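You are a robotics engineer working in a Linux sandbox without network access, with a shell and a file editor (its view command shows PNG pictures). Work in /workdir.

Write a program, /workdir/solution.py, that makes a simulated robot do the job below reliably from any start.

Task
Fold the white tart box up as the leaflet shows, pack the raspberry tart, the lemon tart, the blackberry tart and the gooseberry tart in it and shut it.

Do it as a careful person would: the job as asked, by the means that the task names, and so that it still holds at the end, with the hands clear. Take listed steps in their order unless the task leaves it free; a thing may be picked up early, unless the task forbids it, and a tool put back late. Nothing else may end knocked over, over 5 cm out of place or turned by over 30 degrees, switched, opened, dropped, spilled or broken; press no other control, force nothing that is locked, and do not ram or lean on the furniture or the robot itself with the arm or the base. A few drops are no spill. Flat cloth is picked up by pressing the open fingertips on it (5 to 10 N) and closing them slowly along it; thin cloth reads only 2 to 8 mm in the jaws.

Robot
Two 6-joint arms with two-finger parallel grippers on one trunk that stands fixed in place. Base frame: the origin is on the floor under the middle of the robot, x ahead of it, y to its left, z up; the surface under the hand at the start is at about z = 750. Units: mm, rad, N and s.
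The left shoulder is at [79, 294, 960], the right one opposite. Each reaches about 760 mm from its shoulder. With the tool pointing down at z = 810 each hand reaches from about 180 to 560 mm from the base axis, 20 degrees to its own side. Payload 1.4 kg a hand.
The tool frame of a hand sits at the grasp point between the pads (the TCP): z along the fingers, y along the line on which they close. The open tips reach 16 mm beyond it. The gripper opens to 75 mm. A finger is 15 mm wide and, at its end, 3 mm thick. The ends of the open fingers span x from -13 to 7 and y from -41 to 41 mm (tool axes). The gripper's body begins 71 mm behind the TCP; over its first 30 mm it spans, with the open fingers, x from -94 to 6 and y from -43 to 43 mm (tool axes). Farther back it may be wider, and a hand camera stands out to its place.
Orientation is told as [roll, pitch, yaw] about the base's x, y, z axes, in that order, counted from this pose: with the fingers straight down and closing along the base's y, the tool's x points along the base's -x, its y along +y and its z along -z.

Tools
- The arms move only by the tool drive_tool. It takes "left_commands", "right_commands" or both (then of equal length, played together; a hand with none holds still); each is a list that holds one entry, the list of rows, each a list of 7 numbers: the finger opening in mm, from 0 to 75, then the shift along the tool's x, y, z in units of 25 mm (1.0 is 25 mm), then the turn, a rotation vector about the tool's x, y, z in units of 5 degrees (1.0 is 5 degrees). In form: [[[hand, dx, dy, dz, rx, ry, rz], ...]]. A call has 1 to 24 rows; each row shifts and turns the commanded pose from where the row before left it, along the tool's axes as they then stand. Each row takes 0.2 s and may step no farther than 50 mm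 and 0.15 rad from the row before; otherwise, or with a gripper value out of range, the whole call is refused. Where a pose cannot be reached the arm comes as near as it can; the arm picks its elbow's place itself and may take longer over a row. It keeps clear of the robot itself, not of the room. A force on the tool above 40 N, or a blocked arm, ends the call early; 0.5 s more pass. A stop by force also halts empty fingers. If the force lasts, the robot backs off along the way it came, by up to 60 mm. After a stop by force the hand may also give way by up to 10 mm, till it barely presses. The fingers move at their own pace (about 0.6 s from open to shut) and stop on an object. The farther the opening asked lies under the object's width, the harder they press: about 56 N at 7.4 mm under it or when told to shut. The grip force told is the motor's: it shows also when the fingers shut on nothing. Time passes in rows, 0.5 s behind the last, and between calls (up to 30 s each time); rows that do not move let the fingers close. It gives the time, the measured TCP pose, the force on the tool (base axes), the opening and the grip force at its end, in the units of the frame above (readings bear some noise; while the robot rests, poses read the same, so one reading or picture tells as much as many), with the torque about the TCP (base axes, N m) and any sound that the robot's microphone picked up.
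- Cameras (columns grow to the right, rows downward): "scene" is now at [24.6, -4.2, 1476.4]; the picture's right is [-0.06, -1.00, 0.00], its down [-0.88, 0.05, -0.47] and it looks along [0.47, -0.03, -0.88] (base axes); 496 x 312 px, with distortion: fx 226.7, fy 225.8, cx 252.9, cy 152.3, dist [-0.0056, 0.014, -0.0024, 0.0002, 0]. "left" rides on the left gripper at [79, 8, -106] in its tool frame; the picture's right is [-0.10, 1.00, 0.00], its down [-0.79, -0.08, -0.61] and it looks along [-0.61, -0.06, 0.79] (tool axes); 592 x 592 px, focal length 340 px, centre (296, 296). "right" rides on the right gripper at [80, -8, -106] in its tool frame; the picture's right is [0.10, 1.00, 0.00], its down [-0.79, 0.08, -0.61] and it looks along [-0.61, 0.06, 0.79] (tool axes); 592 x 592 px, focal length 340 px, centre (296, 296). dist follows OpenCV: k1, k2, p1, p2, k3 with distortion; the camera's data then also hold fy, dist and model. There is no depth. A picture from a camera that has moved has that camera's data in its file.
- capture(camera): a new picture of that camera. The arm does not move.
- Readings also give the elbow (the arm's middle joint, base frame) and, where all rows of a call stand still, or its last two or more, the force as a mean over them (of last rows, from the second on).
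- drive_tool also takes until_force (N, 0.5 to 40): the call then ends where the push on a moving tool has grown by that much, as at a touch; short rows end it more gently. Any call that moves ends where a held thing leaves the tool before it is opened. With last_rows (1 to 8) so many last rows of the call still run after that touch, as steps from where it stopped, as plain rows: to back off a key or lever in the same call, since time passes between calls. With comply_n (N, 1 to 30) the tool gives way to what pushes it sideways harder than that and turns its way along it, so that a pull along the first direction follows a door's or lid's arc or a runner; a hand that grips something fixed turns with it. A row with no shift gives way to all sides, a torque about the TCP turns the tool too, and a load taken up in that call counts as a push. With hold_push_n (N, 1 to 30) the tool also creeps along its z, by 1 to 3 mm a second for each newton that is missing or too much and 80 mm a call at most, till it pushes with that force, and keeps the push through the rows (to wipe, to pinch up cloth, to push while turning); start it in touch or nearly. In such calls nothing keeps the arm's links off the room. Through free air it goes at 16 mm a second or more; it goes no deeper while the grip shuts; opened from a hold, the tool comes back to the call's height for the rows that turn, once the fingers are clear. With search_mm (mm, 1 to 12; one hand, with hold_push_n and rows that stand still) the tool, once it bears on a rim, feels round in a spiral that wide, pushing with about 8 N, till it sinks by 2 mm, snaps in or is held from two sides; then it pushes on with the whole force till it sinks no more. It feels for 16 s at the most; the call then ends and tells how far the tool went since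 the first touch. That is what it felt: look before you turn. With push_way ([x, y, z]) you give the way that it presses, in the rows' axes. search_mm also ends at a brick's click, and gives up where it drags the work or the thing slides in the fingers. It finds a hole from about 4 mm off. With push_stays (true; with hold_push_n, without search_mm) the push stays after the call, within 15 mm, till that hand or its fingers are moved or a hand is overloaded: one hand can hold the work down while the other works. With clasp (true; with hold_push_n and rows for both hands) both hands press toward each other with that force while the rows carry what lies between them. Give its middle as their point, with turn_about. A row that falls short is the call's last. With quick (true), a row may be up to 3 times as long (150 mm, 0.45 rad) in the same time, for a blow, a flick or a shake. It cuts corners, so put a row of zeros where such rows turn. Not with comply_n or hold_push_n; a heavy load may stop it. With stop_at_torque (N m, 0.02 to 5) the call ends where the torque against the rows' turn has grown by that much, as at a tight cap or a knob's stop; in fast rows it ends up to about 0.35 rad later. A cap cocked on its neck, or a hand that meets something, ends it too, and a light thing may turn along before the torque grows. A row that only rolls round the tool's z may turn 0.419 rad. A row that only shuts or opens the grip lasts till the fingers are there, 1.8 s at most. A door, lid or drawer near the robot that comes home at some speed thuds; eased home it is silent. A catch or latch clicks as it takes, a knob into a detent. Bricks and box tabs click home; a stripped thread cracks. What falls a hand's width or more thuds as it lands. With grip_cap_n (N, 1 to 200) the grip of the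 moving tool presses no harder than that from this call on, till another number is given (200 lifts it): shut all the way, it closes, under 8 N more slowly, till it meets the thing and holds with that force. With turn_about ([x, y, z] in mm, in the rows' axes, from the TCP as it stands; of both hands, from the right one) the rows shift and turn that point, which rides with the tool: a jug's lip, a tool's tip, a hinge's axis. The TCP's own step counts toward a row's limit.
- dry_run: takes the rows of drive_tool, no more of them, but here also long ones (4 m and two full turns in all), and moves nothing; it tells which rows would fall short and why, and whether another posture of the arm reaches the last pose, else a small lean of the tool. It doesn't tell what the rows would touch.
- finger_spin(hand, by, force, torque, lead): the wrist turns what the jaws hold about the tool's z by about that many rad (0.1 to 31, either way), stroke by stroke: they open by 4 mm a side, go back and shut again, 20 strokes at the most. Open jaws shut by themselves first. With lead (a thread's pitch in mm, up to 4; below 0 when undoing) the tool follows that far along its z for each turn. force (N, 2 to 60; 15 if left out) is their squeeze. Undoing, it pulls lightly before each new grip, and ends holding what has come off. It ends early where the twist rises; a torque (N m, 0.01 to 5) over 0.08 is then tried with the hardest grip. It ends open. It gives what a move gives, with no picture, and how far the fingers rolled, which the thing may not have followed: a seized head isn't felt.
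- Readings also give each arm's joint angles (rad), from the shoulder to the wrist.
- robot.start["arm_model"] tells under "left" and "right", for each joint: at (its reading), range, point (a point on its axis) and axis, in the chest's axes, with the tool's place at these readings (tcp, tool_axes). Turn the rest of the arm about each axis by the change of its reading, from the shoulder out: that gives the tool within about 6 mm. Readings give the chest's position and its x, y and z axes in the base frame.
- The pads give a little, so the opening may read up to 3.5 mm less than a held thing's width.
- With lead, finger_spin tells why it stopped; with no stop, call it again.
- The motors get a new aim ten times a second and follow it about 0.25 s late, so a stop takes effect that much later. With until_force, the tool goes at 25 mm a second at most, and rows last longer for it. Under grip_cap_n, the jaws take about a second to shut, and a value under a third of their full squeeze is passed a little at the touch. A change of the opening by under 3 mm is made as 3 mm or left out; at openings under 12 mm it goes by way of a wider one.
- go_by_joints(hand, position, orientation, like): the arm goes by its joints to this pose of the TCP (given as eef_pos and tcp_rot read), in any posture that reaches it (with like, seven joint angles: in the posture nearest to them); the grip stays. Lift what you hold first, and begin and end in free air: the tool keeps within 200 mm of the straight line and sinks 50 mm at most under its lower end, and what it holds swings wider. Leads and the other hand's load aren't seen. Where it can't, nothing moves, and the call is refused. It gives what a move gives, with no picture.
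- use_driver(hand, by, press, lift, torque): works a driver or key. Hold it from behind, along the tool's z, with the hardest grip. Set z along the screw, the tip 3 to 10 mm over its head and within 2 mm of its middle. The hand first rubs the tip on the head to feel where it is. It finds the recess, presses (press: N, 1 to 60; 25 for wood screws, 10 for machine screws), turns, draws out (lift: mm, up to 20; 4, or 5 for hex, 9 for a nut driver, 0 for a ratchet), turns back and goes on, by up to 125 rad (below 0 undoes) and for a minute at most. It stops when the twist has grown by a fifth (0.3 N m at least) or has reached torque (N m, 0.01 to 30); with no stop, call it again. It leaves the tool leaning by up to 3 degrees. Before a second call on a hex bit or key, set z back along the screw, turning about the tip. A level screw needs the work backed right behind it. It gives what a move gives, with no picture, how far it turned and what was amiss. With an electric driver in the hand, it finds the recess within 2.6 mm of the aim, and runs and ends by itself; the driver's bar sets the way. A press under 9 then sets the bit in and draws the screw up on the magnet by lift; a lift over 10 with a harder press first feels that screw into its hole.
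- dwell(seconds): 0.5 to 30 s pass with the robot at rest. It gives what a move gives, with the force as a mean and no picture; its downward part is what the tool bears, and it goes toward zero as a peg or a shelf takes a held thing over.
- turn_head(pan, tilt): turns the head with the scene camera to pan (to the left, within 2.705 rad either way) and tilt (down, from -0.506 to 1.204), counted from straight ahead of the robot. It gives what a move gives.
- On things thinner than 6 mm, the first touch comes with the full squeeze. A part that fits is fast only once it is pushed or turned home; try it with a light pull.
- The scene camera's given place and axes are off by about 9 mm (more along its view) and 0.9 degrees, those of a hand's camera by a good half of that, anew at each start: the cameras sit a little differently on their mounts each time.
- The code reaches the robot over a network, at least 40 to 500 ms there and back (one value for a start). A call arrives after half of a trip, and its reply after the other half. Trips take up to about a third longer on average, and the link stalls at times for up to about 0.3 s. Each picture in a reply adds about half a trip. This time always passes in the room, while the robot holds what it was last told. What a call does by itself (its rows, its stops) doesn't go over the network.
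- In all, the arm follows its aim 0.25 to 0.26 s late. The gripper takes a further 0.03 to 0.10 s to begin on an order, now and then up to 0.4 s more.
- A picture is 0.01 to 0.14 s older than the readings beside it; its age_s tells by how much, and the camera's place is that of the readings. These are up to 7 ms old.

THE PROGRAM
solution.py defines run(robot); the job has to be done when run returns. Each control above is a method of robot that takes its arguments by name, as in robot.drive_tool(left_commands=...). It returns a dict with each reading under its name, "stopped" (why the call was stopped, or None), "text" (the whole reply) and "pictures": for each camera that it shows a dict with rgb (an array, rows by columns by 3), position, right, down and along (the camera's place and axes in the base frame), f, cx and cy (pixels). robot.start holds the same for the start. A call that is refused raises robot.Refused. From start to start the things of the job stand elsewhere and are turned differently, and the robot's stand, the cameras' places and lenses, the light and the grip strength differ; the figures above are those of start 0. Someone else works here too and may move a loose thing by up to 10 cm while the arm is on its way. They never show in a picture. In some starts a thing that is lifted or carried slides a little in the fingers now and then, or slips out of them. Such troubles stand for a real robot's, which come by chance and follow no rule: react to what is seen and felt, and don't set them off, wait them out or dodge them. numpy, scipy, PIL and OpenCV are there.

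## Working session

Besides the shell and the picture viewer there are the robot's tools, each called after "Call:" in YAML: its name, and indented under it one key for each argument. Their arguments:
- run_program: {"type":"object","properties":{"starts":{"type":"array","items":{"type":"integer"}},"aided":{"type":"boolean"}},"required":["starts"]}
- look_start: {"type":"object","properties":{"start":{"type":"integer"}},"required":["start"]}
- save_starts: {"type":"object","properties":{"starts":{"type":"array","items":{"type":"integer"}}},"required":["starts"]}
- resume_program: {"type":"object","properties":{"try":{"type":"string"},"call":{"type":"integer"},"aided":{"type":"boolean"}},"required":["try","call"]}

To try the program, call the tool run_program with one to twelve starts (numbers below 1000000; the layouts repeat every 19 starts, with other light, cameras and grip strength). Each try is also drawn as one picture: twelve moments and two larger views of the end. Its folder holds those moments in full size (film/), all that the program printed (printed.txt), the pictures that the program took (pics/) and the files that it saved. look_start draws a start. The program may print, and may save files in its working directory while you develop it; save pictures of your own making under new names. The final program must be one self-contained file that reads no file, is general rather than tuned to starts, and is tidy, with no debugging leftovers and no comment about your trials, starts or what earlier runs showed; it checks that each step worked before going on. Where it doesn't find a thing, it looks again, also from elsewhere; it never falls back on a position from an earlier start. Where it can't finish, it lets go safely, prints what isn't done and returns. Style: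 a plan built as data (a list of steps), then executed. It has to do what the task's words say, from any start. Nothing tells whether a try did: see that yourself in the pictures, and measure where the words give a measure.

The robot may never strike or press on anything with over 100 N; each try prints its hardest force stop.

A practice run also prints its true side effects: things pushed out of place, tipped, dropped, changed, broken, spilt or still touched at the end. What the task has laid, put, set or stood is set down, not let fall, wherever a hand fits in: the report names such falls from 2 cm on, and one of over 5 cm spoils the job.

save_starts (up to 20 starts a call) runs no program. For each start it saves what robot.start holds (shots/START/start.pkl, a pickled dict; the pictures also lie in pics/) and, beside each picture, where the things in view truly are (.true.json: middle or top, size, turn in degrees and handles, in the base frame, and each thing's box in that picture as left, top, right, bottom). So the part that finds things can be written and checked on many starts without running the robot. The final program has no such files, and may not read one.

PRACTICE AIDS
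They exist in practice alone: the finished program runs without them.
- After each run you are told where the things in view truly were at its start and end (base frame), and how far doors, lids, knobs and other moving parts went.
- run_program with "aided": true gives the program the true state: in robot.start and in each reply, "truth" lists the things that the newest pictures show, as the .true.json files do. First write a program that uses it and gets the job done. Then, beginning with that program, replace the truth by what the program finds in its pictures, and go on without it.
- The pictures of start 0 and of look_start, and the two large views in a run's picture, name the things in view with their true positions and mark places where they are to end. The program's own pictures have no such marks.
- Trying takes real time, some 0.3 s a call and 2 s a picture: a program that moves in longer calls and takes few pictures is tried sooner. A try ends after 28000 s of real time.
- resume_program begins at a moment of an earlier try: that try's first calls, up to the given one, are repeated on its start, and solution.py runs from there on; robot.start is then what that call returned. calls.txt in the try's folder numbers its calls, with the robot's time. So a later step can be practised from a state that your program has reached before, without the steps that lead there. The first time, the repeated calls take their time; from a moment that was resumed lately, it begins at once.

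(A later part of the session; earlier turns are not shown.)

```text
truly, parts that move: white tart box left side turns from 90 (shut) to 0 (open) degrees: 0 at the start, 0 to 149.9 on the way, 90 at the end; white tart box back wall turns from 90 (shut) to 0 (open) degrees: -0 at the start, -2.2 to 90.5 on the way, 87.6 at the end; white tart box front wall turns from 90 (shut) to 0 (open) degrees: -0 at the start, -0.9 to 90.5 on the way, 89.5 at the end; white tart box left back ear turns from 90 (shut) to 0 (open) degrees: 0 at the start, -36.1 to 147.8 on the way, 89.4 at the end; white tart box left front ear turns from 90 (shut) to 0 (open) degrees: -0 at the start, -35.6 to 136.8 on the way, 89.6 at the end; white tart box right side turns from 90 (shut) to 0 (open) degrees: 0 at the start, 0 to 148.7 on the way, 90.1 at the end; white tart box wall top turns from 90 (shut) to 0 (open) degrees: -0 at the start, -0.1 to 102.4 on the way, 79.7 at the end; white tart box inner wall turns from 90 (shut) to 0 (open) degrees: 0 at the start, 0 to 110.5 on the way, 99.3 at the end
stand one side up: stopped in row 24 (right hand): the force on the tool passed its limit at 40 N (the readings are from after the stop); the commanded pose is now the measured one
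stand the other side up: stopped in row 1 (right hand): the force on the tool passed its limit at 40 N (the readings are from after the stop); the commanded pose is now the measured one
The box is folded, packed and shut.

start 114: the program ran to its end; ended at 1490 s after 554 calls; force stops 0; side effects: none; picture: runs/131_start114/film.png
truly, at the start (base frame, mm): white tart box middle [444.0, -156.0, 751.0], turned 166.0 degrees; raspberry tart middle [341.0, 183.0, 763.0], turned -32.0 degrees; white tart box inside top [444.0, -158.0, 753.0], turned 166.0 degrees; lemon tart middle [415.0, 138.0, 763.0], turned -32.0 degrees; blackberry tart middle [386.0, 256.0, 763.0], turned -32.0 degrees; gooseberry tart middle [460.0, 211.0, 763.0], turned -32.0 degrees; white tart box right side middle [336.0, -129.0, 751.0], turned to 0.0 degrees (shut 90.0, open 0.0); white tart box right front ear middle [365.0, -16.0, 751.0], turned to -0.0 degrees (shut 90.0, open 0.0); small baking sheet middle [401.0, 197.0, 755.0], turned -32.0 degrees; white tart box right back ear middle [309.0, -242.0, 751.0], turned to 0.0 degrees (shut 90.0, open 0.0); white tart box front wall middle [472.0, -44.0, 751.0], turned to -0.0 degrees (shut 90.0, open 0.0); white tart box wall top middle [479.0, -17.0, 751.0], turned to -0.0 degrees (shut 90.0, open 0.0); white tart box inner wall middle [486.0, 10.0, 751.0], turned to 0.0 degrees (shut 90.0, open 0.0); white tart box back wall middle [416.0, -269.0, 751.0], turned to -0.0 degrees (shut 90.0, open 0.0); white tart box right lid wing middle [290.0, -356.0, 751.0], turned to 0.0 degrees (shut 90.0, open 0.0); white tart box left side middle [552.0, -183.0, 751.0], turned to 0.0 degrees (shut 90.0, open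 0.0)
truly, at the end (base frame, mm): white tart box middle [407.0, -129.0, 751.0], turned 171.0 degrees; raspberry tart middle [437.0, -180.0, 762.0], turned 0.0 degrees; white tart box inside top [407.0, -131.0, 753.0], turned 171.0 degrees; lemon tart middle [367.0, -161.0, 762.0], turned -122.0 degrees; blackberry tart middle [444.0, -110.0, 762.0], turned -17.0 degrees; gooseberry tart middle [377.0, -91.0, 762.0], turned -106.0 degrees; white tart box right back ear middle [334.0, -206.0, 776.0], turned to 89.4 degrees (shut 90.0, open 0.0); white tart box back wall middle [392.0, -220.0, 776.0], turned to 87.6 degrees (shut 90.0, open 0.0); white tart box left back ear middle [451.0, -226.0, 776.0], turned to 89.5 degrees (shut 90.0, open 0.0); small baking sheet middle [400.0, 197.0, 755.0], turned -32.0 degrees; white tart box right lid wing middle [328.0, -120.0, 778.0], turned to 97.7 degrees (shut 90.0, open 0.0); white tart box right side middle [322.0, -115.0, 776.0], turned to 90.1 degrees (shut 90.0, open 0.0); white tart box lid middle [406.0, -136.0, 797.0], turned to 94.6 degrees (shut 90.0, open 0.0); white tart box left lid wing middle [484.0, -146.0, 778.0], turned to 98.6 degrees (shut 90.0, open 0.0); white tart box left side middle [492.0, -143.0, 776.0], turned to 90.6 degrees (shut 90.0, open 0.0); white tart box right front ear middle [365.0, -32.0, 776.0], turned to 89.6 degrees (shut 90.0, open 0.0)
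truly, parts that move: white tart box right side turns from 90 (shut) to 0 (open) degrees: 0 at the start, 0 to 147.9 on the way, 90.1 at the end; white tart box right front ear turns from 90 (shut) to 0 (open) degrees: -0 at the start, -27.8 to 139 on the way, 89.6 at the end; white tart box right back ear turns from 90 (shut) to 0 (open) degrees: 0 at the start, -27.8 to 149 on the way, 89.4 at the end; white tart box front wall turns from 90 (shut) to 0 (open) degrees: -0 at the start, -1.9 to 90.5 on the way, 89.5 at the end; white tart box wall top turns from 90 (shut) to 0 (open) degrees: -0 at the start, -0.2 to 106.5 on the way, 79.9 at the end; white tart box inner wall turns from 90 (shut) to 0 (open) degrees: 0 at the start, 0 to 110.4 on the way, 99.2 at the end; white tart box back wall turns from 90 (shut) to 0 (open) degrees: -0 at the start, -2.2 to 90.5 on the way, 87.6 at the end; white tart box right lid wing turns from 90 (shut) to 0 (open) degrees: 0 at the start, 0 to 166.4 on the way, 97.7 at the end
pack the lemon tart: the lemon tart has moved
The box is folded, packed and shut.

start 115: the program ran to its end; ended at 1542 s after 573 calls; force stops 0; side effects: none; picture: runs/131_start115/film.png
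truly, at the start (base frame, mm): white tart box middle [386.0, -235.0, 751.0], turned -152.0 degrees; raspberry tart middle [450.0, 44.0, 763.0], turned 65.0 degrees; white tart box inside top [387.0, -237.0, 753.0], turned -152.0 degrees; lemon tart middle [486.0, 122.0, 763.0], turned 65.0 degrees; blackberry tart middle [372.0, 80.0, 763.0], turned 65.0 degrees; gooseberry tart middle [408.0, 158.0, 763.0], turned 65.0 degrees; white tart box front wall middle [331.0, -133.0, 751.0], turned to -0.0 degrees (shut 90.0, open 0.0); white tart box wall top middle [318.0, -108.0, 751.0], turned to -0.0 degrees (shut 90.0, open 0.0); white tart box inner wall middle [305.0, -84.0, 751.0], turned to 0.0 degrees (shut 90.0, open 0.0); small baking sheet middle [429.0, 101.0, 755.0], turned 65.0 degrees; white tart box right front ear middle [233.0, -184.0, 751.0], turned to -0.0 degrees (shut 90.0, open 0.0); white tart box left front ear middle [429.0, -79.0, 751.0], turned to -0.0 degrees (shut 90.0, open 0.0); white tart box right side middle [288.0, -288.0, 751.0], turned to 0.0 degrees (shut 90.0, open 0.0); white tart box left side middle [484.0, -183.0, 751.0], turned to 0.0 degrees (shut 90.0, open 0.0); white tart box back wall middle [441.0, -338.0, 751.0], turned to -0.0 degrees (shut 90.0, open 0.0); white tart box right back ear middle [343.0, -390.0, 751.0], turned to 0.0 degrees (shut 90.0, open 0.0)
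truly, at the end (base frame, mm): white tart box middle [397.0, -131.0, 751.0], turned 175.0 degrees; raspberry tart middle [431.0, -171.0, 762.0], turned 65.0 degrees; white tart box inside top [397.0, -133.0, 753.0], turned 175.0 degrees; lemon tart middle [368.0, -173.0, 762.0], turned 112.0 degrees; blackberry tart middle [434.0, -98.0, 762.0], turned 79.0 degrees; gooseberry tart middle [371.0, -93.0, 762.0], turned 64.0 degrees; white tart box right back ear middle [332.0, -214.0, 775.0], turned to 89.5 degrees (shut 90.0, open 0.0); white tart box back wall middle [389.0, -223.0, 776.0], turned to 87.6 degrees (shut 90.0, open 0.0); white tart box right lid wing middle [318.0, -129.0, 778.0], turned to 98.1 degrees (shut 90.0, open 0.0); white tart box right side middle [312.0, -124.0, 776.0], turned to 91.3 degrees (shut 90.0, open 0.0); white tart box left back ear middle [448.0, -224.0, 775.0], turned to 89.5 degrees (shut 90.0, open 0.0); white tart box lid middle [397.0, -138.0, 797.0], turned to 94.5 degrees (shut 90.0, open 0.0); small baking sheet middle [429.0, 101.0, 755.0], turned 65.0 degrees; white tart box left lid wing middle [476.0, -142.0, 778.0], turned to 98.1 degrees (shut 90.0, open 0.0); white tart box left side middle [483.0, -139.0, 776.0], turned to 91.1 degrees (shut 90.0, open 0.0); white tart box right front ear middle [349.0, -38.0, 775.0], turned to 89.6 degrees (shut 90.0, open 0.0)
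truly, parts that move: white tart box front wall turns from 90 (shut) to 0 (open) degrees: -0 at the start, -1 to 90.6 on the way, 89.5 at the end; white tart box wall top turns from 90 (shut) to 0 (open) degrees: -0 at the start, -0.2 to 117.4 on the way, 80.5 at the end; white tart box inner wall turns from 90 (shut) to 0 (open) degrees: 0 at the start, 0 to 108.7 on the way, 98.5 at the end; white tart box right front ear turns from 90 (shut) to 0 (open) degrees: -0 at the start, -31.2 to 138.4 on the way, 89.6 at the end; white tart box left front ear turns from 90 (shut) to 0 (open) degrees: -0 at the start, -35 to 138.9 on the way, 89.6 at the end; white tart box right side turns from 90 (shut) to 0 (open) degrees: 0 at the start, 0 to 149 on the way, 91.3 at the end; white tart box left side turns from 90 (shut) to 0 (open) degrees: 0 at the start, 0 to 149.8 on the way, 91.1 at the end; white tart box back wall turns from 90 (shut) to 0 (open) degrees: -0 at the start, -2.1 to 90.5 on the way, 87.6 at the end
The box is folded, packed and shut.

start 119: the program ran to its end; ended at 1506 s after 572 calls; force stops 0; side effects: none; picture: runs/131_start119/film.png
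truly, at the start (base frame, mm): white tart box middle [442.0, -164.0, 751.0], turned 163.0 degrees; raspberry tart middle [537.0, 98.0, 763.0], turned 66.0 degrees; white tart box inside top [442.0, -166.0, 753.0], turned 163.0 degrees; lemon tart middle [571.0, 177.0, 763.0], turned 66.0 degrees; blackberry tart middle [458.0, 132.0, 763.0], turned 66.0 degrees; gooseberry tart middle [492.0, 211.0, 763.0], turned 66.0 degrees; white tart box right side middle [336.0, -132.0, 751.0], turned to 0.0 degrees (shut 90.0, open 0.0); white tart box right back ear middle [302.0, -242.0, 751.0], turned to 0.0 degrees (shut 90.0, open 0.0); white tart box right front ear middle [371.0, -19.0, 751.0], turned to -0.0 degrees (shut 90.0, open 0.0); white tart box back wall middle [408.0, -275.0, 751.0], turned to -0.0 degrees (shut 90.0, open 0.0); white tart box front wall middle [477.0, -53.0, 751.0], turned to -0.0 degrees (shut 90.0, open 0.0); white tart box wall top middle [485.0, -26.0, 751.0], turned to -0.0 degrees (shut 90.0, open 0.0); white tart box right lid wing middle [278.0, -355.0, 751.0], turned to 0.0 degrees (shut 90.0, open 0.0); white tart box inner wall middle [493.0, 0.0, 751.0], turned to 0.0 degrees (shut 90.0, open 0.0); white tart box left side middle [549.0, -197.0, 751.0], turned to 0.0 degrees (shut 90.0, open 0.0); small baking sheet middle [515.0, 155.0, 755.0], turned 66.0 degrees
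truly, at the end (base frame, mm): white tart box middle [443.0, -81.0, 751.0], turned 170.0 degrees; white tart box back wall middle [427.0, -172.0, 776.0], turned to 87.6 degrees (shut 90.0, open 0.0); white tart box right lid wing middle [364.0, -72.0, 778.0], turned to 98.1 degrees (shut 90.0, open 0.0); white tart box right side middle [358.0, -66.0, 776.0], turned to 91.5 degrees (shut 90.0, open 0.0); white tart box lid middle [442.0, -88.0, 797.0], turned to 94.6 degrees (shut 90.0, open 0.0); small baking sheet middle [515.0, 155.0, 755.0], turned 66.0 degrees; white tart box left side middle [528.0, -96.0, 776.0], turned to 90.4 degrees (shut 90.0, open 0.0)
truly, parts that move: white tart box right side turns from 90 (shut) to 0 (open) degrees: 0 at the start, 0 to 147.7 on the way, 91.5 at the end; white tart box right back ear turns from 90 (shut) to 0 (open) degrees: 0 at the start, -27.8 to 147.7 on the way, 89.5 at the end; white tart box right front ear turns from 90 (shut) to 0 (open) degrees: -0 at the start, -27.8 to 139.6 on the way, 89.6 at the end; white tart box back wall turns from 90 (shut) to 0 (open) degrees: -0 at the start, -2.1 to 90.9 on the way, 87.6 at the end; white tart box front wall turns from 90 (shut) to 0 (open) degrees: -0 at the start, -1.7 to 90.5 on the way, 89.5 at the end; white tart box wall top turns from 90 (shut) to 0 (open) degrees: -0 at the start, -0.2 to 111.3 on the way, 79.7 at the end; white tart box right lid wing turns from 90 (shut) to 0 (open) degrees: 0 at the start, -1.7 to 167 on the way, 98.1 at the end; white tart box inner wall turns from 90 (shut) to 0 (open) degrees: 0 at the start, 0 to 108.4 on the way, 99.3 at the end
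pack the raspberry tart: the raspberry tart has moved
The box is folded, packed and shut.

start 130: the program ran to its end; ended at 1736 s after 611 calls; force stops 2, the hardest at 43 N; side effects: none; picture: runs/131_start130/film.png
truly, at the start (base frame, mm): white tart box middle [296.0, -219.0, 751.0], turned 165.0 degrees; raspberry tart middle [491.0, 168.0, 763.0], turned -167.0 degrees; white tart box inside top [296.0, -220.0, 753.0], turned 165.0 degrees; lemon tart middle [407.0, 148.0, 763.0], turned -167.0 degrees; blackberry tart middle [511.0, 84.0, 763.0], turned -167.0 degrees; gooseberry tart middle [427.0, 64.0, 763.0], turned -167.0 degrees; white tart box front wall middle [327.0, -107.0, 751.0], turned to -0.0 degrees (shut 90.0, open 0.0); white tart box wall top middle [335.0, -80.0, 751.0], turned to -0.0 degrees (shut 90.0, open 0.0); white tart box inner wall middle [342.0, -53.0, 751.0], turned to 0.0 degrees (shut 90.0, open 0.0); white tart box right front ear middle [221.0, -76.0, 751.0], turned to -0.0 degrees (shut 90.0, open 0.0); white tart box left front ear middle [435.0, -135.0, 751.0], turned to -0.0 degrees (shut 90.0, open 0.0); small baking sheet middle [459.0, 116.0, 755.0], turned -167.0 degrees; white tart box right side middle [189.0, -189.0, 751.0], turned to 0.0 degrees (shut 90.0, open 0.0); white tart box left side middle [403.0, -248.0, 751.0], turned to 0.0 degrees (shut 90.0, open 0.0); white tart box back wall middle [265.0, -331.0, 751.0], turned to -0.0 degrees (shut 90.0, open 0.0); white tart box left back ear middle [372.0, -360.0, 751.0], turned to 0.0 degrees (shut 90.0, open 0.0)
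truly, at the end (base frame, mm): white tart box middle [362.0, -103.0, 751.0], turned -172.0 degrees; raspberry tart middle [400.0, -134.0, 762.0], turned -166.0 degrees; white tart box inside top [363.0, -104.0, 753.0], turned -172.0 degrees; lemon tart middle [337.0, -136.0, 762.0], turned 178.0 degrees; blackberry tart middle [386.0, -71.0, 762.0], turned -165.0 degrees; gooseberry tart middle [325.0, -78.0, 762.0], turned -165.0 degrees; white tart box right back ear middle [318.0, -199.0, 775.0], turned to 89.5 degrees (shut 90.0, open 0.0); white tart box back wall middle [376.0, -194.0, 776.0], turned to 87.6 degrees (shut 90.0, open 0.0); white tart box right lid wing middle [284.0, -118.0, 779.0], turned to 97.2 degrees (shut 90.0, open 0.0); white tart box right side middle [277.0, -115.0, 776.0], turned to 91.4 degrees (shut 90.0, open 0.0); white tart box left back ear middle [433.0, -182.0, 775.0], turned to 89.5 degrees (shut 90.0, open 0.0); white tart box lid middle [363.0, -110.0, 798.0], turned to 93.9 degrees (shut 90.0, open 0.0); white tart box left lid wing middle [441.0, -95.0, 779.0], turned to 98.4 degrees (shut 90.0, open 0.0); small baking sheet middle [459.0, 116.0, 755.0], turned -167.0 degrees; white tart box left side middle [447.0, -90.0, 776.0], turned to 91.4 degrees (shut 90.0, open 0.0); white tart box right front ear middle [294.0, -23.0, 775.0], turned to 89.6 degrees (shut 90.0, open 0.0)
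truly, parts that move: white tart box front wall turns from 90 (shut) to 0 (open) degrees: -0 at the start, -2.6 to 90.7 on the way, 89.5 at the end; white tart box wall top turns from 90 (shut) to 0 (open) degrees: -0 at the start, -0.2 to 111.8 on the way, 80.4 at the end; white tart box inner wall turns from 90 (shut) to 0 (open) degrees: 0 at the start, 0 to 110.5 on the way, 98.7 at the end; white tart box right front ear turns from 90 (shut) to 0 (open) degrees: -0 at the start, -27.8 to 140 on the way, 89.6 at the end; white tart box left front ear turns from 90 (shut) to 0 (open) degrees: -0 at the start, -37.5 to 140 on the way, 89.6 at the end; white tart box right side turns from 90 (shut) to 0 (open) degrees: 0 at the start, 0 to 148.2 on the way, 91.4 at the end; white tart box left side turns from 90 (shut) to 0 (open) degrees: 0 at the start, 0 to 150.4 on the way, 91.4 at the end; white tart box back wall turns from 90 (shut) to 0 (open) degrees: -0 at the start, -2.1 to 90.9 on the way, 87.6 at the end
stand one side up: stopped in row 24 (right hand): the force on the tool passed its limit at 40 N (the readings are from after the stop); the commanded pose is now the measured one
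stand the other side up: stopped in row 5 (right hand): the force on the tool passed its limit at 43 N (the readings are from after the stop); the commanded pose is now the measured one
The box is folded, packed and shut.
```

```bash
cd /workdir; sed -n '/^== 4 /,/^== 6/p' runs/131_start103/log.txt | cut -c1-175 | sed -E 's/ (FS|NS)[0-9]+//g' | head -90; sed -n 229,272p fin/8_steps.py
```

```text
== 4 turn the four ears in #205 t548 B[407,-188,-28] FBe-17 FFe-16 NBe-14 NFe-13
* choose right comfort-39 cost0 far front ear al8 lean90 f-1.0 
* choose right comfort51 cost3 far back ear al-8 lean-80 f1.0 
* choose right comfort-14 cost0 near back ear al8 lean90 f1.0 
* choose right comfort25 cost0 near front ear al-8 lean-90 f-1.0 
* best_place [408,-191,-29]->[390,-260,0] hint(390, -260, 0) worth[20,17,20,20,18,20,20,18] space121 
* choose right comfort49 cost0 far side al0 lean0 f1 
 #206 r g[84,0,83] e[-1,2,0] w55.9 G0 F[-6,-5,0] B[407,-188,-28] FBe-17 FFe-16 NBe-14 NFe-13
= #207 hand r25 share0.87 len488 moved[-4,0,1] err[-2,-4,0] cam[0,0,3] FS=93/87
 #208 r g[84,0,28] e[-3,-2,-1] w55.9 G0 F[0,0,2] B[407,-188,-28] FBe-17 FFe-16 NBe-14 NFe-13
 #209 r g[86,0,28] e[-1,0,-1] w2.0 G59 F[-5,-5,0] B[408,-185,-28] FBe-17 FFe-16 NBe-14 NFe-13
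 #210 r g[95,-27,28] e[-5,2,0] w2.2 G59 F[2,8,3] B[390,-241,-5] FBe-17 FFe-16 NBe-14 NFe-13
 #211 r g[87,0,28] e[-4,5,0] w2.1 G59 F[-6,2,3] B[390,-242,-4] FBe-17 FFe-16 NBe-14 NFe-13
!#212  right hand out of reach, approached as far as the arm can: row 1 (row 1: the arm can't take that pose from this posture; short by 0.0 mm and 0.07 rad)
 #213 r g[82,6,29] e[0,0,0] w14.1 G0 F[-1,0,1] B[389,-242,-3] FBe-17 FFe-16 NBe-14 NFe-13
 #214 r g[-51,0,162] e[1,0,0] w75.0 G0 F[3,0,0] B[389,-242,-3] FBe-17 FFe-16 NBe-14 NFe-13
= #215 hand r45 share0.93 len940 moved[-1,13,-5] err[0,-5,-2] cam[0,0,0]
* choose right comfort59 cost0 far side al0 lean0 f1 
 #216 r g[85,0,83] e[1,1,1] w56.0 G0 F[-7,-3,0] B[389,-242,-3] FBe-17 FFe-16 NBe-14 NFe-13
? #217 locate failed r25 B[389,-242,-3] FBe-17 FFe-16 NBe-14 NFe-13
!! turn the four ears in: the box is not where it should be
 #218 r g[86,1,84] e[1,0,0] w70.0 G0 F[-3,-1,0] B[389,-242,-3] FBe-17 FFe-16 NBe-14 NFe-13
 #219 r g[86,1,154] e[0,0,-1] w70.0 G0 F[1,-1,-2] B[389,-242,-3] FBe-17 FFe-16 NBe-14 NFe-13
 #220 r g[-146,-165,180] e[0,1,0] w75.0 G0 F[3,0,1] B[389,-242,-3] FBe-17 FFe-16 NBe-14 NFe-13
= #221 scene r140 share0.90 len1072 moved[-1,3,1] err[-1,-2,-1] cam[0,0,0] NFe=-12/-13 FFe=87/-16 NBe=-14/-14 FBe=-16/-17
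 #222 r g[-109,0,153] e[-3,-1,0] w75.0 G0 F[2,0,2] B[389,-242,-3] FBe-17 FFe-16 NBe-14 NFe-13
= #223 hand r20 share0.87 len984 moved[3,-2,-1] err[2,-4,-1] cam[0,0,-3] FS=94/88 NFe=-13/-13 FFe=83/-16 NBe=-14/-14 FBe=-16/-17
* choose right comfort48 cost3 far back ear al-8 lean-80 f1.0 
* choose right comfort46 cost0 near back ear al8 lean90 f1.0 
* choose right comfort68 cost0 near front ear al-8 lean-90 f-1.0 
* best_place [391,-246,-4]->[391,-246,-4] hint(390, -260, 0) worth[16,20,20,20,20,15] space102 
* choose right comfort48 cost3 far back ear al-8 lean-80 f1.0 
* choose left comfort82 cost0 z[-18,-68,-71] x[-97,26,0] at[0,174,4] 
 #224 r g[-149,-165,180] e[2,1,1] w75.0 G0 F[-2,2,-2] B[389,-242,-3] FBe-17 FFe-16 NBe-14 NFe-13
 #225 l g[0,174,44] e[1,1,-2] w0.0 G45 F[-6,2,1] B[389,-242,-3] FBe-17 FFe-16 NBe-14 NFe-13
 #226 l g[0,174,20] e[-1,0,0] w0.0 G46 F[0,1,1] B[389,-242,-3] FBe-17 FFe-16 NBe-14 NFe-13
 #227 l g[0,174,4] e[-3,-1,-2] w0.0 G46 F[4,-1,10] B[389,-242,-3] FBe-17 FFe-16 NBe-14 NFe-13
 #228 r g[97,-135,88] e[0,1,1] w50.0 G0 F[-5,-1,0] B[389,-242,-3] FBe-17 FFe-16 NBe-14 NFe-13
= #229 hand r25 share0.87 len920 moved[-2,1,1] err[0,-3,0] cam[0,0,3] FFe=83/-16
 #230 r g[97,-125,34] e[-1,1,0] w50.0 G0 F[1,0,2] B[389,-242,-3] FBe-17 FFe-16 NBe-14 NFe-13
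 #231 r g[86,-127,33] e[7,1,0] w2.0 G59 F[7,1,2] B[397,-244,-1] FBe2 FFe-16 NBe-14 NFe-13
 #233 r g[66,-55,33] e[5,-2,0] w2.0 G59 F[-4,-2,2] B[395,-244,-2] FBe150 FFe-16 NBe-14 NFe-13
 #234 dwell B[395,-244,-2] FBe151 FFe-16 NBe-14 NFe-13
 #235 r g[48,-90,33] e[7,-1,0] w2.0 G59 F[-1,0,-1] B[395,-244,-2] FBe90 FFe-16 NBe-14 NFe-13
 #236 r g[48,-90,33] e[7,-1,0] w2.0 G59 F[1,0,0] B[395,-244,-2] FBe89 FFe-16 NBe-14 NFe-13
 #237 r g[38,-90,87] e[2,1,0] w30.0 G0 F[0,0,-2] B[395,-244,-2] FBe89 FFe-16 NBe-14 NFe-13
* choose right comfort46 cost0 near back ear al8 lean90 f1.0 
* choose left comfort90 cost-6 z[-18,-68,-71] x[-97,26,0] at[0,174,4] 
 #238 r g[-101,-120,87] e[-2,1,-1] w50.5 G0 F[2,0,0] B[395,-244,-2] FBe89 FFe-16 NBe-14 NFe-13
= #239 hand r25 share0.97 len576 moved[7,-5,1] err[1,-5,-1] cam[0,0,0] FFe=83/-16
 #240 r g[-101,-120,32] e[-2,0,3] w50.5 G0 F[0,0,2] B[395,-244,-2] FBe89 FFe-16 NBe-14 NFe-13
 #241 r g[-86,-121,33] e[-4,0,1] w2.0 G59 F[-3,1,2] B[393,-243,-2] FBe89 FFe-16 FW-2 NFe-13
 #243 r g[-70,-60,33] e[0,1,1] w2.0 G59 F[3,3,2] B[394,-244,-2] FBe89 FFe-16 FW-2 NBe146 NFe-13
 #244 dwell B[394,-244,-2] FBe89 FFe-16 FW-2 NBe147 NFe-13
 #245 r g[-54,-89,33] e[0,-1,1] w2.0 G59 F[-2,1,0] B[395,-244,-2] FBe89 FFe-16 FW-3 NBe87 NFe-13
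 #246 r g[-54,-89,33] e[0,-1,1] w2.0 G59 F[2,0,1] B[395,-244,-2] FBe89 FFe-16 FW-2 NBe87 NFe-13
 #247 r g[-54,-89,88] e[1,0,0] w30.0 G0 F[0,0,-3] B[395,-244,-2] FBe89 FFe-16 NBe87 NFe-13
* choose right comfort70 cost0 near front ear al-8 lean-90 f-1.0 
* choose left comfort85 cost3 z[0,-80,-60] x[-100,0,0] at[55,174,4] 
 #248 r g[-159,-158,180] e[0,1,1] w74.6 G0 F[2,0,2] B[395,-244,-2] FBe89 FFe-16 NBe87 NFe-13
 #249 l g[0,177,50] e[-2,-2,1] w0.0 G45 F[1,0,-3] B[395,-244,-2] FBe89 FFe-16 NBe87 NFe-13
 #250 l g[55,174,44] e[-4,1,-2] w0.0 G45 F[7,-2,-2] B[395,-244,-2] FBe89 FFe-16 NBe87 NFe-13
 #251 l g[55,174,20] e[-2,0,0] w0.0 G45 F[-7,3,3] B[395,-244,-2] FBe89 FFe-16 NBe87 NFe-13
 #252 l g[55,174,4] e[-1,0,-3] w0.0 G45 F[1,-1,10] B[395,-244,-2] FBe89 FFe-16 NBe87 NFe-13
 #253 r g[-100,120,87] e[-1,0,1] w49.6 G0 F[-3,-3,0] B[395,-244,-2] FBe89 FFe-16 NBe87 NFe-13
= #254 hand r25 share0.54 len216 moved[-2,5,1] err[-2,-1,0] cam[0,0,0] FFe=83/-16
 #255 r g[-100,120,32] e[-3,-2,2] w49.6 G0 F[0,0,2] B[395,-244,-2] FBe89 FFe-16 NBe87 NFe-13
 #256 r g[-86,121,33] e[-4,-1,0] w2.0 G59 F[-5,-1,0] B[392,-244,-2] FBe89 FFe-16 NBe87
 #258 r g[-65,63,33] e[-2,-2,0] w2.0 G59 F[2,1,0] B[392,-244,-2] FBe89 FFe-16 NBe87 NFe138
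 #259 dwell B[392,-244,-2] BW-2 FBe89 FFe-16 NBe87 NFe139
 #260 r g[-54,93,33] e[-3,-2,2] w2.0 G59 F[-5,-1,-1] B[392,-244,-2]z755 FBe89 FFe-16 NBe87 NFe83
 #261 r g[-54,93,33] e[-3,-2,2] w2.0 G59 F[-5,-3,0] B[392,-244,-2]z755 FBe89 FFe-16 NBe87 NFe82
 #262 r g[-54,93,88] e[0,0,2] w30.0 G0 F[0,1,-2] B[392,-244,-2] FBe89 FFe-16 NBe87 NFe82
 #263 l g[60,168,50] e[-1,0,-2] w0.0 G45 F[1,0,-3] B[392,-244,-2] FBe89 FFe-16 NBe87 NFe82
 #264 l g[-184,639,180] e[2,-1,-2] w74.8 G0 F[2,1,1] B[392,-244,-2] FBe89 FFe-16 NBe87 NFe82
 #265 r g[26,-107,153] e[-3,2,1] w74.6 G0 F[4,1,0] B[392,-244,-2] FBe89 FFe-16 NBe87 NFe82
= #266 hand r45 share0.93 len752 moved[1,0,0] err[3,-1,0] cam[0,0,2] NFe=81/82 FFe=83/-16 NBe=86/87 FBe=91/89
== 5 raise the front wall #266 t709 B[392,-244,-2] FBe89 FFe-16 NBe87 NFe82
* best_place [395,-245,-2]->[390,-275,5] hint(390, -275, 5) worth[17] space125 
 #267 r g[-88,18,76] e[-3,-4,-1] w55.6 G0 F[3,-1,-1] B[392,-244,-2] FBe89 FFe-16 NBe87 NFe82
= #268 hand r25 share0.88 len344 moved[-5,3,-1] err[-3,2,0] cam[0,0,3] FFe=83/-16
 #269 r g[-88,45,28] e[-3,-2,1] w55.6 G0 F[0,-1,3] B[392,-244,-2] FBe89 FFe-16 NBe87 NFe82
 #270 r g[-87,45,28] e[1,0,2] w2.1 G59 F[-3,-1,0] B[395,-243,-2] FBe89 FFe-16 NBe87 NFe82
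 #271 r g[-90,0,28] e[-2,31,14] w2.4 G59 F[1,14,10] B[390,-246,1]z762 BW6 FBe89 FFe-16 NBe87 NFe82
* take_side_to right comfort23 cost3 near side al45 lean-30 f-1 
 #272 r g[-84,45,28] e[3,31,13] w3.6 G59 F[-7,13,8] B[393,-246,0]z761 BW6 FBe89 FFe-16 NBe87 NFe82
 #273 r g[-84,70,58] e[9,7,2] w2.2 G59 F[-3,-2,9] B[405,-246,5]z804 BW-2 FBe89 FFe-6 FW4 IW8 NBe87 NFe82 WT11
 #274 r g[-84,108,53] e[1,-4,19] w2.1 G59 F[2,3,27] B[391,-221,1]z821 BW-3 FBe89 FFe-6 FW5 IW2 NBe87 NFe81 WT25
 #275 dwell B[390,-221,-1]z802 BW-3 FBe89 FFe-49 FW27 NBe87 NFe82 WT12
 #277 r g[-84,45,28] e[0,26,12] w4.2 G59 F[-4,15,16] B[390,-246,0]z762 BW6 FBe89 FFe-25 NBe87 NFe81 WT12
def ear_options(rig, ear):
    """Holds on an ear from above. Where the fingers widen toward the crease, they keep farther from it."""
    side, up = PANELS[ear].parent, PANELS[ear].axis @ PANELS[PANELS[ear].parent].out
    top, depth, lean = (140, 35, 90) if "front" in ear else (149, 39, 80)
    stages = [rig.shape.but({side: 90, ear: angle}) for angle in (max(0, rig.shape[ear]), 45, 90, top, rest_after(top))]
    holds = [Grip(ear, 8 * up, 33, 90 * up, up), Grip(ear, 8 * up, depth, lean * up, -up)]
    return grip_options(rig.shape, holds, stages, 50)


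def fold_ears(rig, ears):
    """Turns the ears in while the left hand keeps the blank from spinning."""
    ears, pins, hint = [ear for ear in ears if rig.shape[ear] < 60], [], (390, -260, 0)
    for x, heading, lean, roll in product((-55, 0, 55), range(45, 151, 15), (30, 45, 53), (90, 270)):
        spot = Pose((x, 174, 4.5), about(EZ, heading) @ about(EY, lean) @ attitude(roll))
        pins.append(Option("left", abs(x) / 30 + (lean > 50), [spot.but(shift=40 * EZ), spot]))
    holds = [ear_options(rig, ear) for ear in ears]
    helpers = [beside(rig, pins, choose(rig, options, [Frame(*hint)]), place=Frame(*hint)) for options in holds]
    arrange(rig, holds + helpers, hint)
    pinned = None
    for ear in ears:
        option = choose(rig, ear_options(rig, ear))
        grip, stages = option.detail
        spot = choose(rig, beside(rig, [one._replace(cost=-6) if one.poses is pinned else one for one in pins], option))
        if spot.poses is not pinned:
            rig.park("right")
            unpin(rig, "left")
            pin(rig, spot, 8)
            pinned = spot.poses
        take(rig, option)
        lead(rig, "right", grip, stages[0], stages[3], 5.5)
        rig.pause(7)
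        lead(rig, "right", grip, stages[3], stages[4], 6)
        leave(rig, "right", grip.on(stages[4]), 30)
        rig.shape = rig.shape.but({ear: stages[4][ear]})
    unpin(rig, "left")
    rig.inspect(dict.fromkeys(ears, (50, 100)))


# ---------------------------------------------------------------- the front and back walls

HEMMED = {"wall top": 81, "inner wall": 99, **dict.fromkeys(("front wall", "far front ear", "near front ear"), 89.5),
          **dict.fromkeys(SIDES, 89.5)}
SPRUNG = {"front wall": 50, "wall top": 50, "inner wall": 60}
```

```bash
cd /workdir; sed -n '/^== 14 /,$p' runs/131_start110/log.txt | ./F | head -70; sed -n '/^== 15 /,$p' runs/131_start111/log.txt | ./F | head -40
```

```text
== 14 fold the flap in #396 t1080 B[413,-174,-9] BW31 FWg99 LID-3 NW98
* best_place [418,-183,-10]->[418,-183,-10] hint(410, -130, 0) worth[17] space21 
* choose right comfort28 cost3 flap al-45 lean48 f1 
 #397 r g[4,-338,128] e[-3,-2,-2] w71.9 G0 F[0,0,0] B[413,-174,-9] BW31 FWg99 LID-3 NW98
? #398 locate failed r25 B[413,-174,-9] BW31 FWg99 LID-3 NW98
!! fold the flap in: the box is not where it should be
 #399 r g[1,-340,126] e[0,-3,-2] w75.0 G0 F[-1,6,2] B[413,-174,-9] BW31 FWg99 LID-3 NW98
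 #400 r g[-32,-367,164] e[1,-2,-2] w75.0 G0 F[0,0,-3] B[413,-174,-9] BW31 FWg99 LID-3 NW98
 #401 r g[-146,-246,180] e[0,1,-3] w75.0 G0 F[4,0,1] B[413,-174,-9] BW31 FWg99 LID-3 NW98
= #402 scene r140 share0.93 len2172 moved[0,1,1] err[4,-8,0] cam[0,0,0] BW=24/31 FL=0/1
 #403 r g[-94,-199,185] e[-4,-3,-4] w75.0 G0 F[2,0,2] B[413,-174,-9] BW31 FWg99 LID-3 NW98
= #404 hand r20 share0.95 len1436 moved[0,-2,-1] err[5,-10,-1] cam[0,0,3] FL=8/1
* best_place [418,-184,-10]->[418,-184,-10] hint(410, -130, 0) worth[18] space21 
* choose right comfort33 cost1 flap al0 lean36 f1 
 #405 r g[-32,-337,145] e[-1,0,-2] w71.9 G0 F[0,0,3] B[413,-174,-9] BW31 FWg99 LID-3 NW98
= #406 hand r25 share0.98 len480 moved[24,12,1] err[29,2,0] cam[-1,0,1] FL=8/1
 #407 r g[0,-301,119] e[-1,0,-4] w71.9 G0 F[3,-6,-2] B[413,-174,-9] BW31 FWg99 LID-3 NW98
 #408 r g[0,-301,119] e[1,-1,-3] w2.2 G55 F[1,-1,0] B[413,-174,-9] BW32 FL6 FWg99 LID-2 NW98
 #409 r g[0,-272,119] e[2,5,-8] w2.2 G55 F[-1,2,7] B[401,-159,-5]z799 BW31 FL101 FWg99 LID37 NW98
 #410 dwell B[403,-162,-6]z797 BW31 FL102 FWg99 LID36 NW98
 #411 r g[0,-285,126] e[1,-4,-1] w2.2 G56 F[-4,1,0] B[414,-169,-8]z770 BW31 FL60 FWg99 LID14 NW98
 #412 r g[0,-285,126] e[1,-2,-1] w2.2 G55 F[-4,1,0] B[414,-167,-8]z770 BW31 FL59 FWg99 LID14 NW98
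 #413 r g[-32,-282,171] e[3,-2,-1] w29.8 G0 F[1,1,-4] B[414,-180,-13] BW33 FL52 FWg99 LID13 NW98
 #414 r g[-94,-197,187] e[6,-5,1] w74.7 G0 F[1,0,-3] B[417,-171,-17] BW37 FL62 FWg99 LID16 NW98
= #415 hand r45 share0.83 len852 moved[-13,7,-9] err[11,5,-2] cam[0,0,4] LID=-2/17 FL=63/62
== 15 set the box ready #415 t1132 B[418,-170,-17] BW37 FL62 FWg99 LID17 NW98
 #416 r g[-114,-286,180] e[1,0,-3] w74.7 G0 F[-1,0,1] B[418,-169,-17] BW38 FL60 FWg99 LID17 NW98
= #417 scene r140 share0.87 len1344 moved[-7,-13,1] err[5,-9,-1] cam[0,0,0] LID=-2/17
* find_tarts r[4,-10] l[4,-10] b[7,-9] g[6,-11] sheet[355,60,60] 
* best_place [423,-178,-18]->[425,-180,0] hint(410, -130, 0) worth[20,20,18,19,16,14,16,20] space27 14s
* choose right comfort36 cost0 far side al0 lean0 f1 
 #418 r g[87,0,83] e[-1,-6,0] w55.5 G0 F[-7,-5,0] B[518,150,-4]z775 BW24 FL63 FWg99 LID14 NW98
? #419 locate failed r25 B[518,150,-4]z775 BW24 FL62 FWg99 LID14 NW98
!! set the box ready: the box is not where it should be
 #420 r g[85,-6,83] e[0,-2,-4] w69.8 G0 F[7,4,-1] B[519,151,-5]z777 BW24 FL61 FWg99 LID14 NW98
 #421 r g[85,-5,153] e[0,-2,-5] w69.8 G0 F[-1,0,-3] B[520,154,-5]z767 BW25 FL60 FWg99 LID14 NW98
 #422 r g[-116,-270,180] e[-1,-2,-2] w74.7 G0 F[3,-1,1] B[520,154,-5]z767 BW25 FL60 FWg99 LID14 NW98
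? #423 locate failed r140 B[520,154,-5]z767 BW25 FL60 FWg99 LID14 NW98
? #424 locate failed r140 B[520,154,-5]z767 BW25 FL60 FWg99 LID14 NW98
!! set the box ready: the box is not where it should be
? #425 locate failed r140 B[520,154,-5]z767 BW25 FL60 FWg99 LID14 NW98
? #426 locate failed r140 B[520,154,-5]z767 BW25 FL60 FWg99 LID14 NW98
!! set the box ready: the box is not where it should be
? #427 locate failed r140 B[520,154,-5]z767 BW25 FL60 FWg99 LID14 NW98
? #428 locate failed r140 B[520,154,-5]z767 BW25 FL60 FWg99 LID14 NW98
!! set the box ready: the box is not where it should be
? #429 locate failed r140 B[520,154,-5]z767 BW25 FL60 FWg99 LID14 NW98
? #430 locate failed r140 B[520,154,-5]z767 BW25 FL60 FWg99 LID14 NW98
!! set the box ready: the box is not where it should be
? #431 locate failed r140 B[520,154,-5]z767 BW25 FL60 FWg99 LID14 NW98
!! Not done: set the box ready; pack the raspberry tart; pack the lemon tart; pack the blackberry tart; pack the gooseberry tart; see that all four are in; shut the lid
== end #431 t1170 B[520,154,-5]z767 BW25 FL60 FWg99 LID14 NW98
== 15 set the box ready #409 t1203 B[426,-138,-6] BW31 FL65 FWg98 LID-2 NW96
 #410 r g[-174,-285,180] e[0,0,0] w74.9 G0 F[-3,1,-1] B[426,-138,-6] BW31 FL65 FWg98 LID-2 NW96
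= #411 scene r140 share0.87 len1632 moved[-5,-3,0] err[-2,3,1] cam[0,0,0]
* find_tarts r[-12,-2] l[-8,-2] b[-13,-1] g[-11,-1] sheet[456,116,14] 
* best_place [424,-135,-5]->[424,-135,-5] hint(410, -130, 0) worth[12,14,14,20,20,16,16,20] space47 
== 16 pack the raspberry tart #411 t1205 B[426,-138,-6] BW31 FL65 FWg98 LID-2 NW96
= #412 scene r140 share0.89 len1644 moved[0,0,0] err[-2,3,1] cam[0,0,0]
* find_tarts r[-12,-2] l[-8,-2] b[-13,-1] g[-11,-1] sheet[456,116,14] 
 #413 r g[-104,-60,113] e[-3,-1,2] w74.9 G0 F[0,-1,1] B[426,-138,-6] BW31 FL65 FWg98 LID-2 NW96
= #414 hand r45 share0.94 len780 moved[-1,0,1] err[-3,3,1] cam[0,0,0]
* best_route left comfort4 cost8 z[42,-42,-81] x[-57,57,-59] at[36,-38,12] 
 #415 r g[-172,-280,180] e[-1,-2,0] w74.9 G0 F[0,0,-3] B[426,-138,-6] BW31 FL65 FWg98 LID-2 NW96
 #416 l g[34,301,94] e[-4,0,-2] w74.9 G0 F[-6,1,0] B[426,-138,-6] BW31 FL65 FWg98 LID-2 NW96
* spot_tarts r[27,317]/[33,310,13] l[-49,290]/[-49,282,13] b[52,243]/[61,230,13] g[-24,214]/[-20,201,13] 
 #418 l g[29,315,62] e[-1,0,-1] w74.9 G0 F[1,-1,2] B[426,-138,-6] BW31 FL65 FWg98 LID-2 NW96
* spot_tarts r[30,317]/[33,310,13] l[-46,291]/[-49,282,13] b[59,238]/[61,230,13] g[-20,213]/[-20,201,13] 
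 #420 l g[32,315,36] e[-1,-1,-2] w74.9 G0 F[0,-1,2] B[426,-138,-6] BW31 FL65 FWg98 LID-2 NW96
 #421 l g[32,315,12] e[-2,0,-1] w74.9 G0 F[-1,-1,3] B[426,-138,-6] BW31 FL65 FWg98 LID-2 NW96
 #422 l g[32,315,12] e[-3,-1,-1] w66.1 G0 F[-3,0,1] B[426,-138,-6] BW31 FL65 FWg98 LID-2 NW96
!#423 stopped in row 4 (left hand): the held thing left the tool; the commanded pose is now the measured one
 #425 l g[32,315,12] e[0,0,0] w46.9 G0 F[-5,0,1] B[426,-138,-6] BW31 FL65 FWg98 LID-2 NW96
 #426 dwell B[426,-138,-6] BW31 FL65 FWg98 LID-2 NW96
 #427 dwell B[426,-138,-6] BW31 FL65 FWg98 LID-2 NW96
 #428 dwell B[426,-138,-6] BW31 FL65 FWg98 LID-2 NW96
 #429 l g[32,315,46] e[2,0,-1] w46.9 G0 F[0,1,-4] B[426,-138,-6] BW31 FL65 FWg98 LID-2 NW96
 #431 l g[36,-38,79] e[0,0,3] w46.9 G0 F[-3,3,1] B[426,-138,-6] BW31 FL65 FWg98 LID-2 NW96
? #432 locate failed r15 B[426,-138,-6] BW31 FL65 FWg98 LID-2 NW96
* choose left comfort108 cost6 z[42,-42,-81] x[-57,57,-59] at[35,90,134] 
 #433 l g[35,90,134] e[1,-1,-1] w46.9 G0 F[0,0,-3] B[426,-138,-6] BW31 FL65 FWg98 LID-2 NW96
= #434 hand r110 share0.98 len236 moved[-106,45,20] err[-109,48,22] cam[0,0,1] BW=23/31
 #436 l g[36,-38,79] e[0,0,1] w46.9 G0 F[-1,7,0] B[426,-138,-6] BW31 FL65 FWg98 LID-2 NW96
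= #437 hand r15 share0.65 len128 moved[0,0,0] err[-110,48,22] cam[0,0,0] BW=20/31
 #438 l g[36,-38,42] e[0,0,2] w46.5 G0 F[0,1,4] B[426,-138,-6] BW31 FL65 FWg98 LID-2 NW96
 #439 l g[36,-38,20] e[5,-8,9] w46.5 G0 F[1,0,6] B[424,-139,-7]z756 BW31 FL65 FWg98 LID-2 NW96
 #440 l g[36,-38,12] e[3,-5,5] w46.5 G0 F[1,2,6] B[418,-139,-8]z767 BW32 FL65 FWg98 LID-2 NW96
 #441 l g[36,-38,12] e[5,-6,7] w61.9 G0 F[-1,5,-1] B[408,-135,-4] BW32 FL65 FWg98 LID-2 NW96
 #442 l g[36,-38,94] e[1,-1,-1] w61.9 G0 F[1,-1,-4] B[407,-135,-4] BW32 FL65 FWg98 LID-2 NW96
* spot_tarts  
!! pack the raspberry tart: the raspberry tart is not where it should be
 #444 l g[37,-39,93] e[0,-1,1] w74.9 G0 F[1,3,1] B[407,-135,-4] BW32 FL65 FWg98 LID-2 NW96
```

```bash
cd /workdir; cat mv.py | head -30; python3 mv.py 500 3 131/103:221 131/103:223 131/103:266 131/110:398 131/110:406 131/110:415 && echo OK
```

```text
"""mv.py size cols RUN/START:n ...: overlays from several runs"""
import sys; A=sys.argv[1:]; sys.argv=['x']
exec(open('/workdir/ov.py').read())
T=[]
for a in A[2:]:
    run,n=a.split(':')
    for r,args in cases(run):
        if r['n']==int(n):
            v=view_of(r); it=[(*truth(r),v.pose,(0,160,0))] if r['B'] else []
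            try: f=refit(r,args)[1]; it.append((f.box,f.shape,f.pose,(0,0,255))); print(a,'share',round(f.share,2),f.length,{k:round(f.shape[k]) for k in args[2]})
            except Exception as e: print(a,repr(e)); it.append((Frame(*r['box']),Shape(r['angles']),v.pose,(255,0,0)))
            T.append(draw(v,it,int(A[0]),False))
mont(T,int(A[1])); print('ok')
131/103:221 share 0.89 1040.0 {'far front ear': 46, 'far back ear': -16, 'near back ear': -15, 'near front ear': -12}
131/103:223 share 0.87 984.0 {'far front ear': 83, 'far back ear': -16, 'near back ear': -14, 'near front ear': -13}
131/103:266 share 0.93 752.0 {'far back ear': 91, 'near back ear': 86, 'near front ear': 81}
131/110:398 Trouble('the box is not where it should be')
131/110:406 share 0.98 480.0 {}
131/110:415 share 0.83 852.0 {'flap': 63}
ok
OK
```

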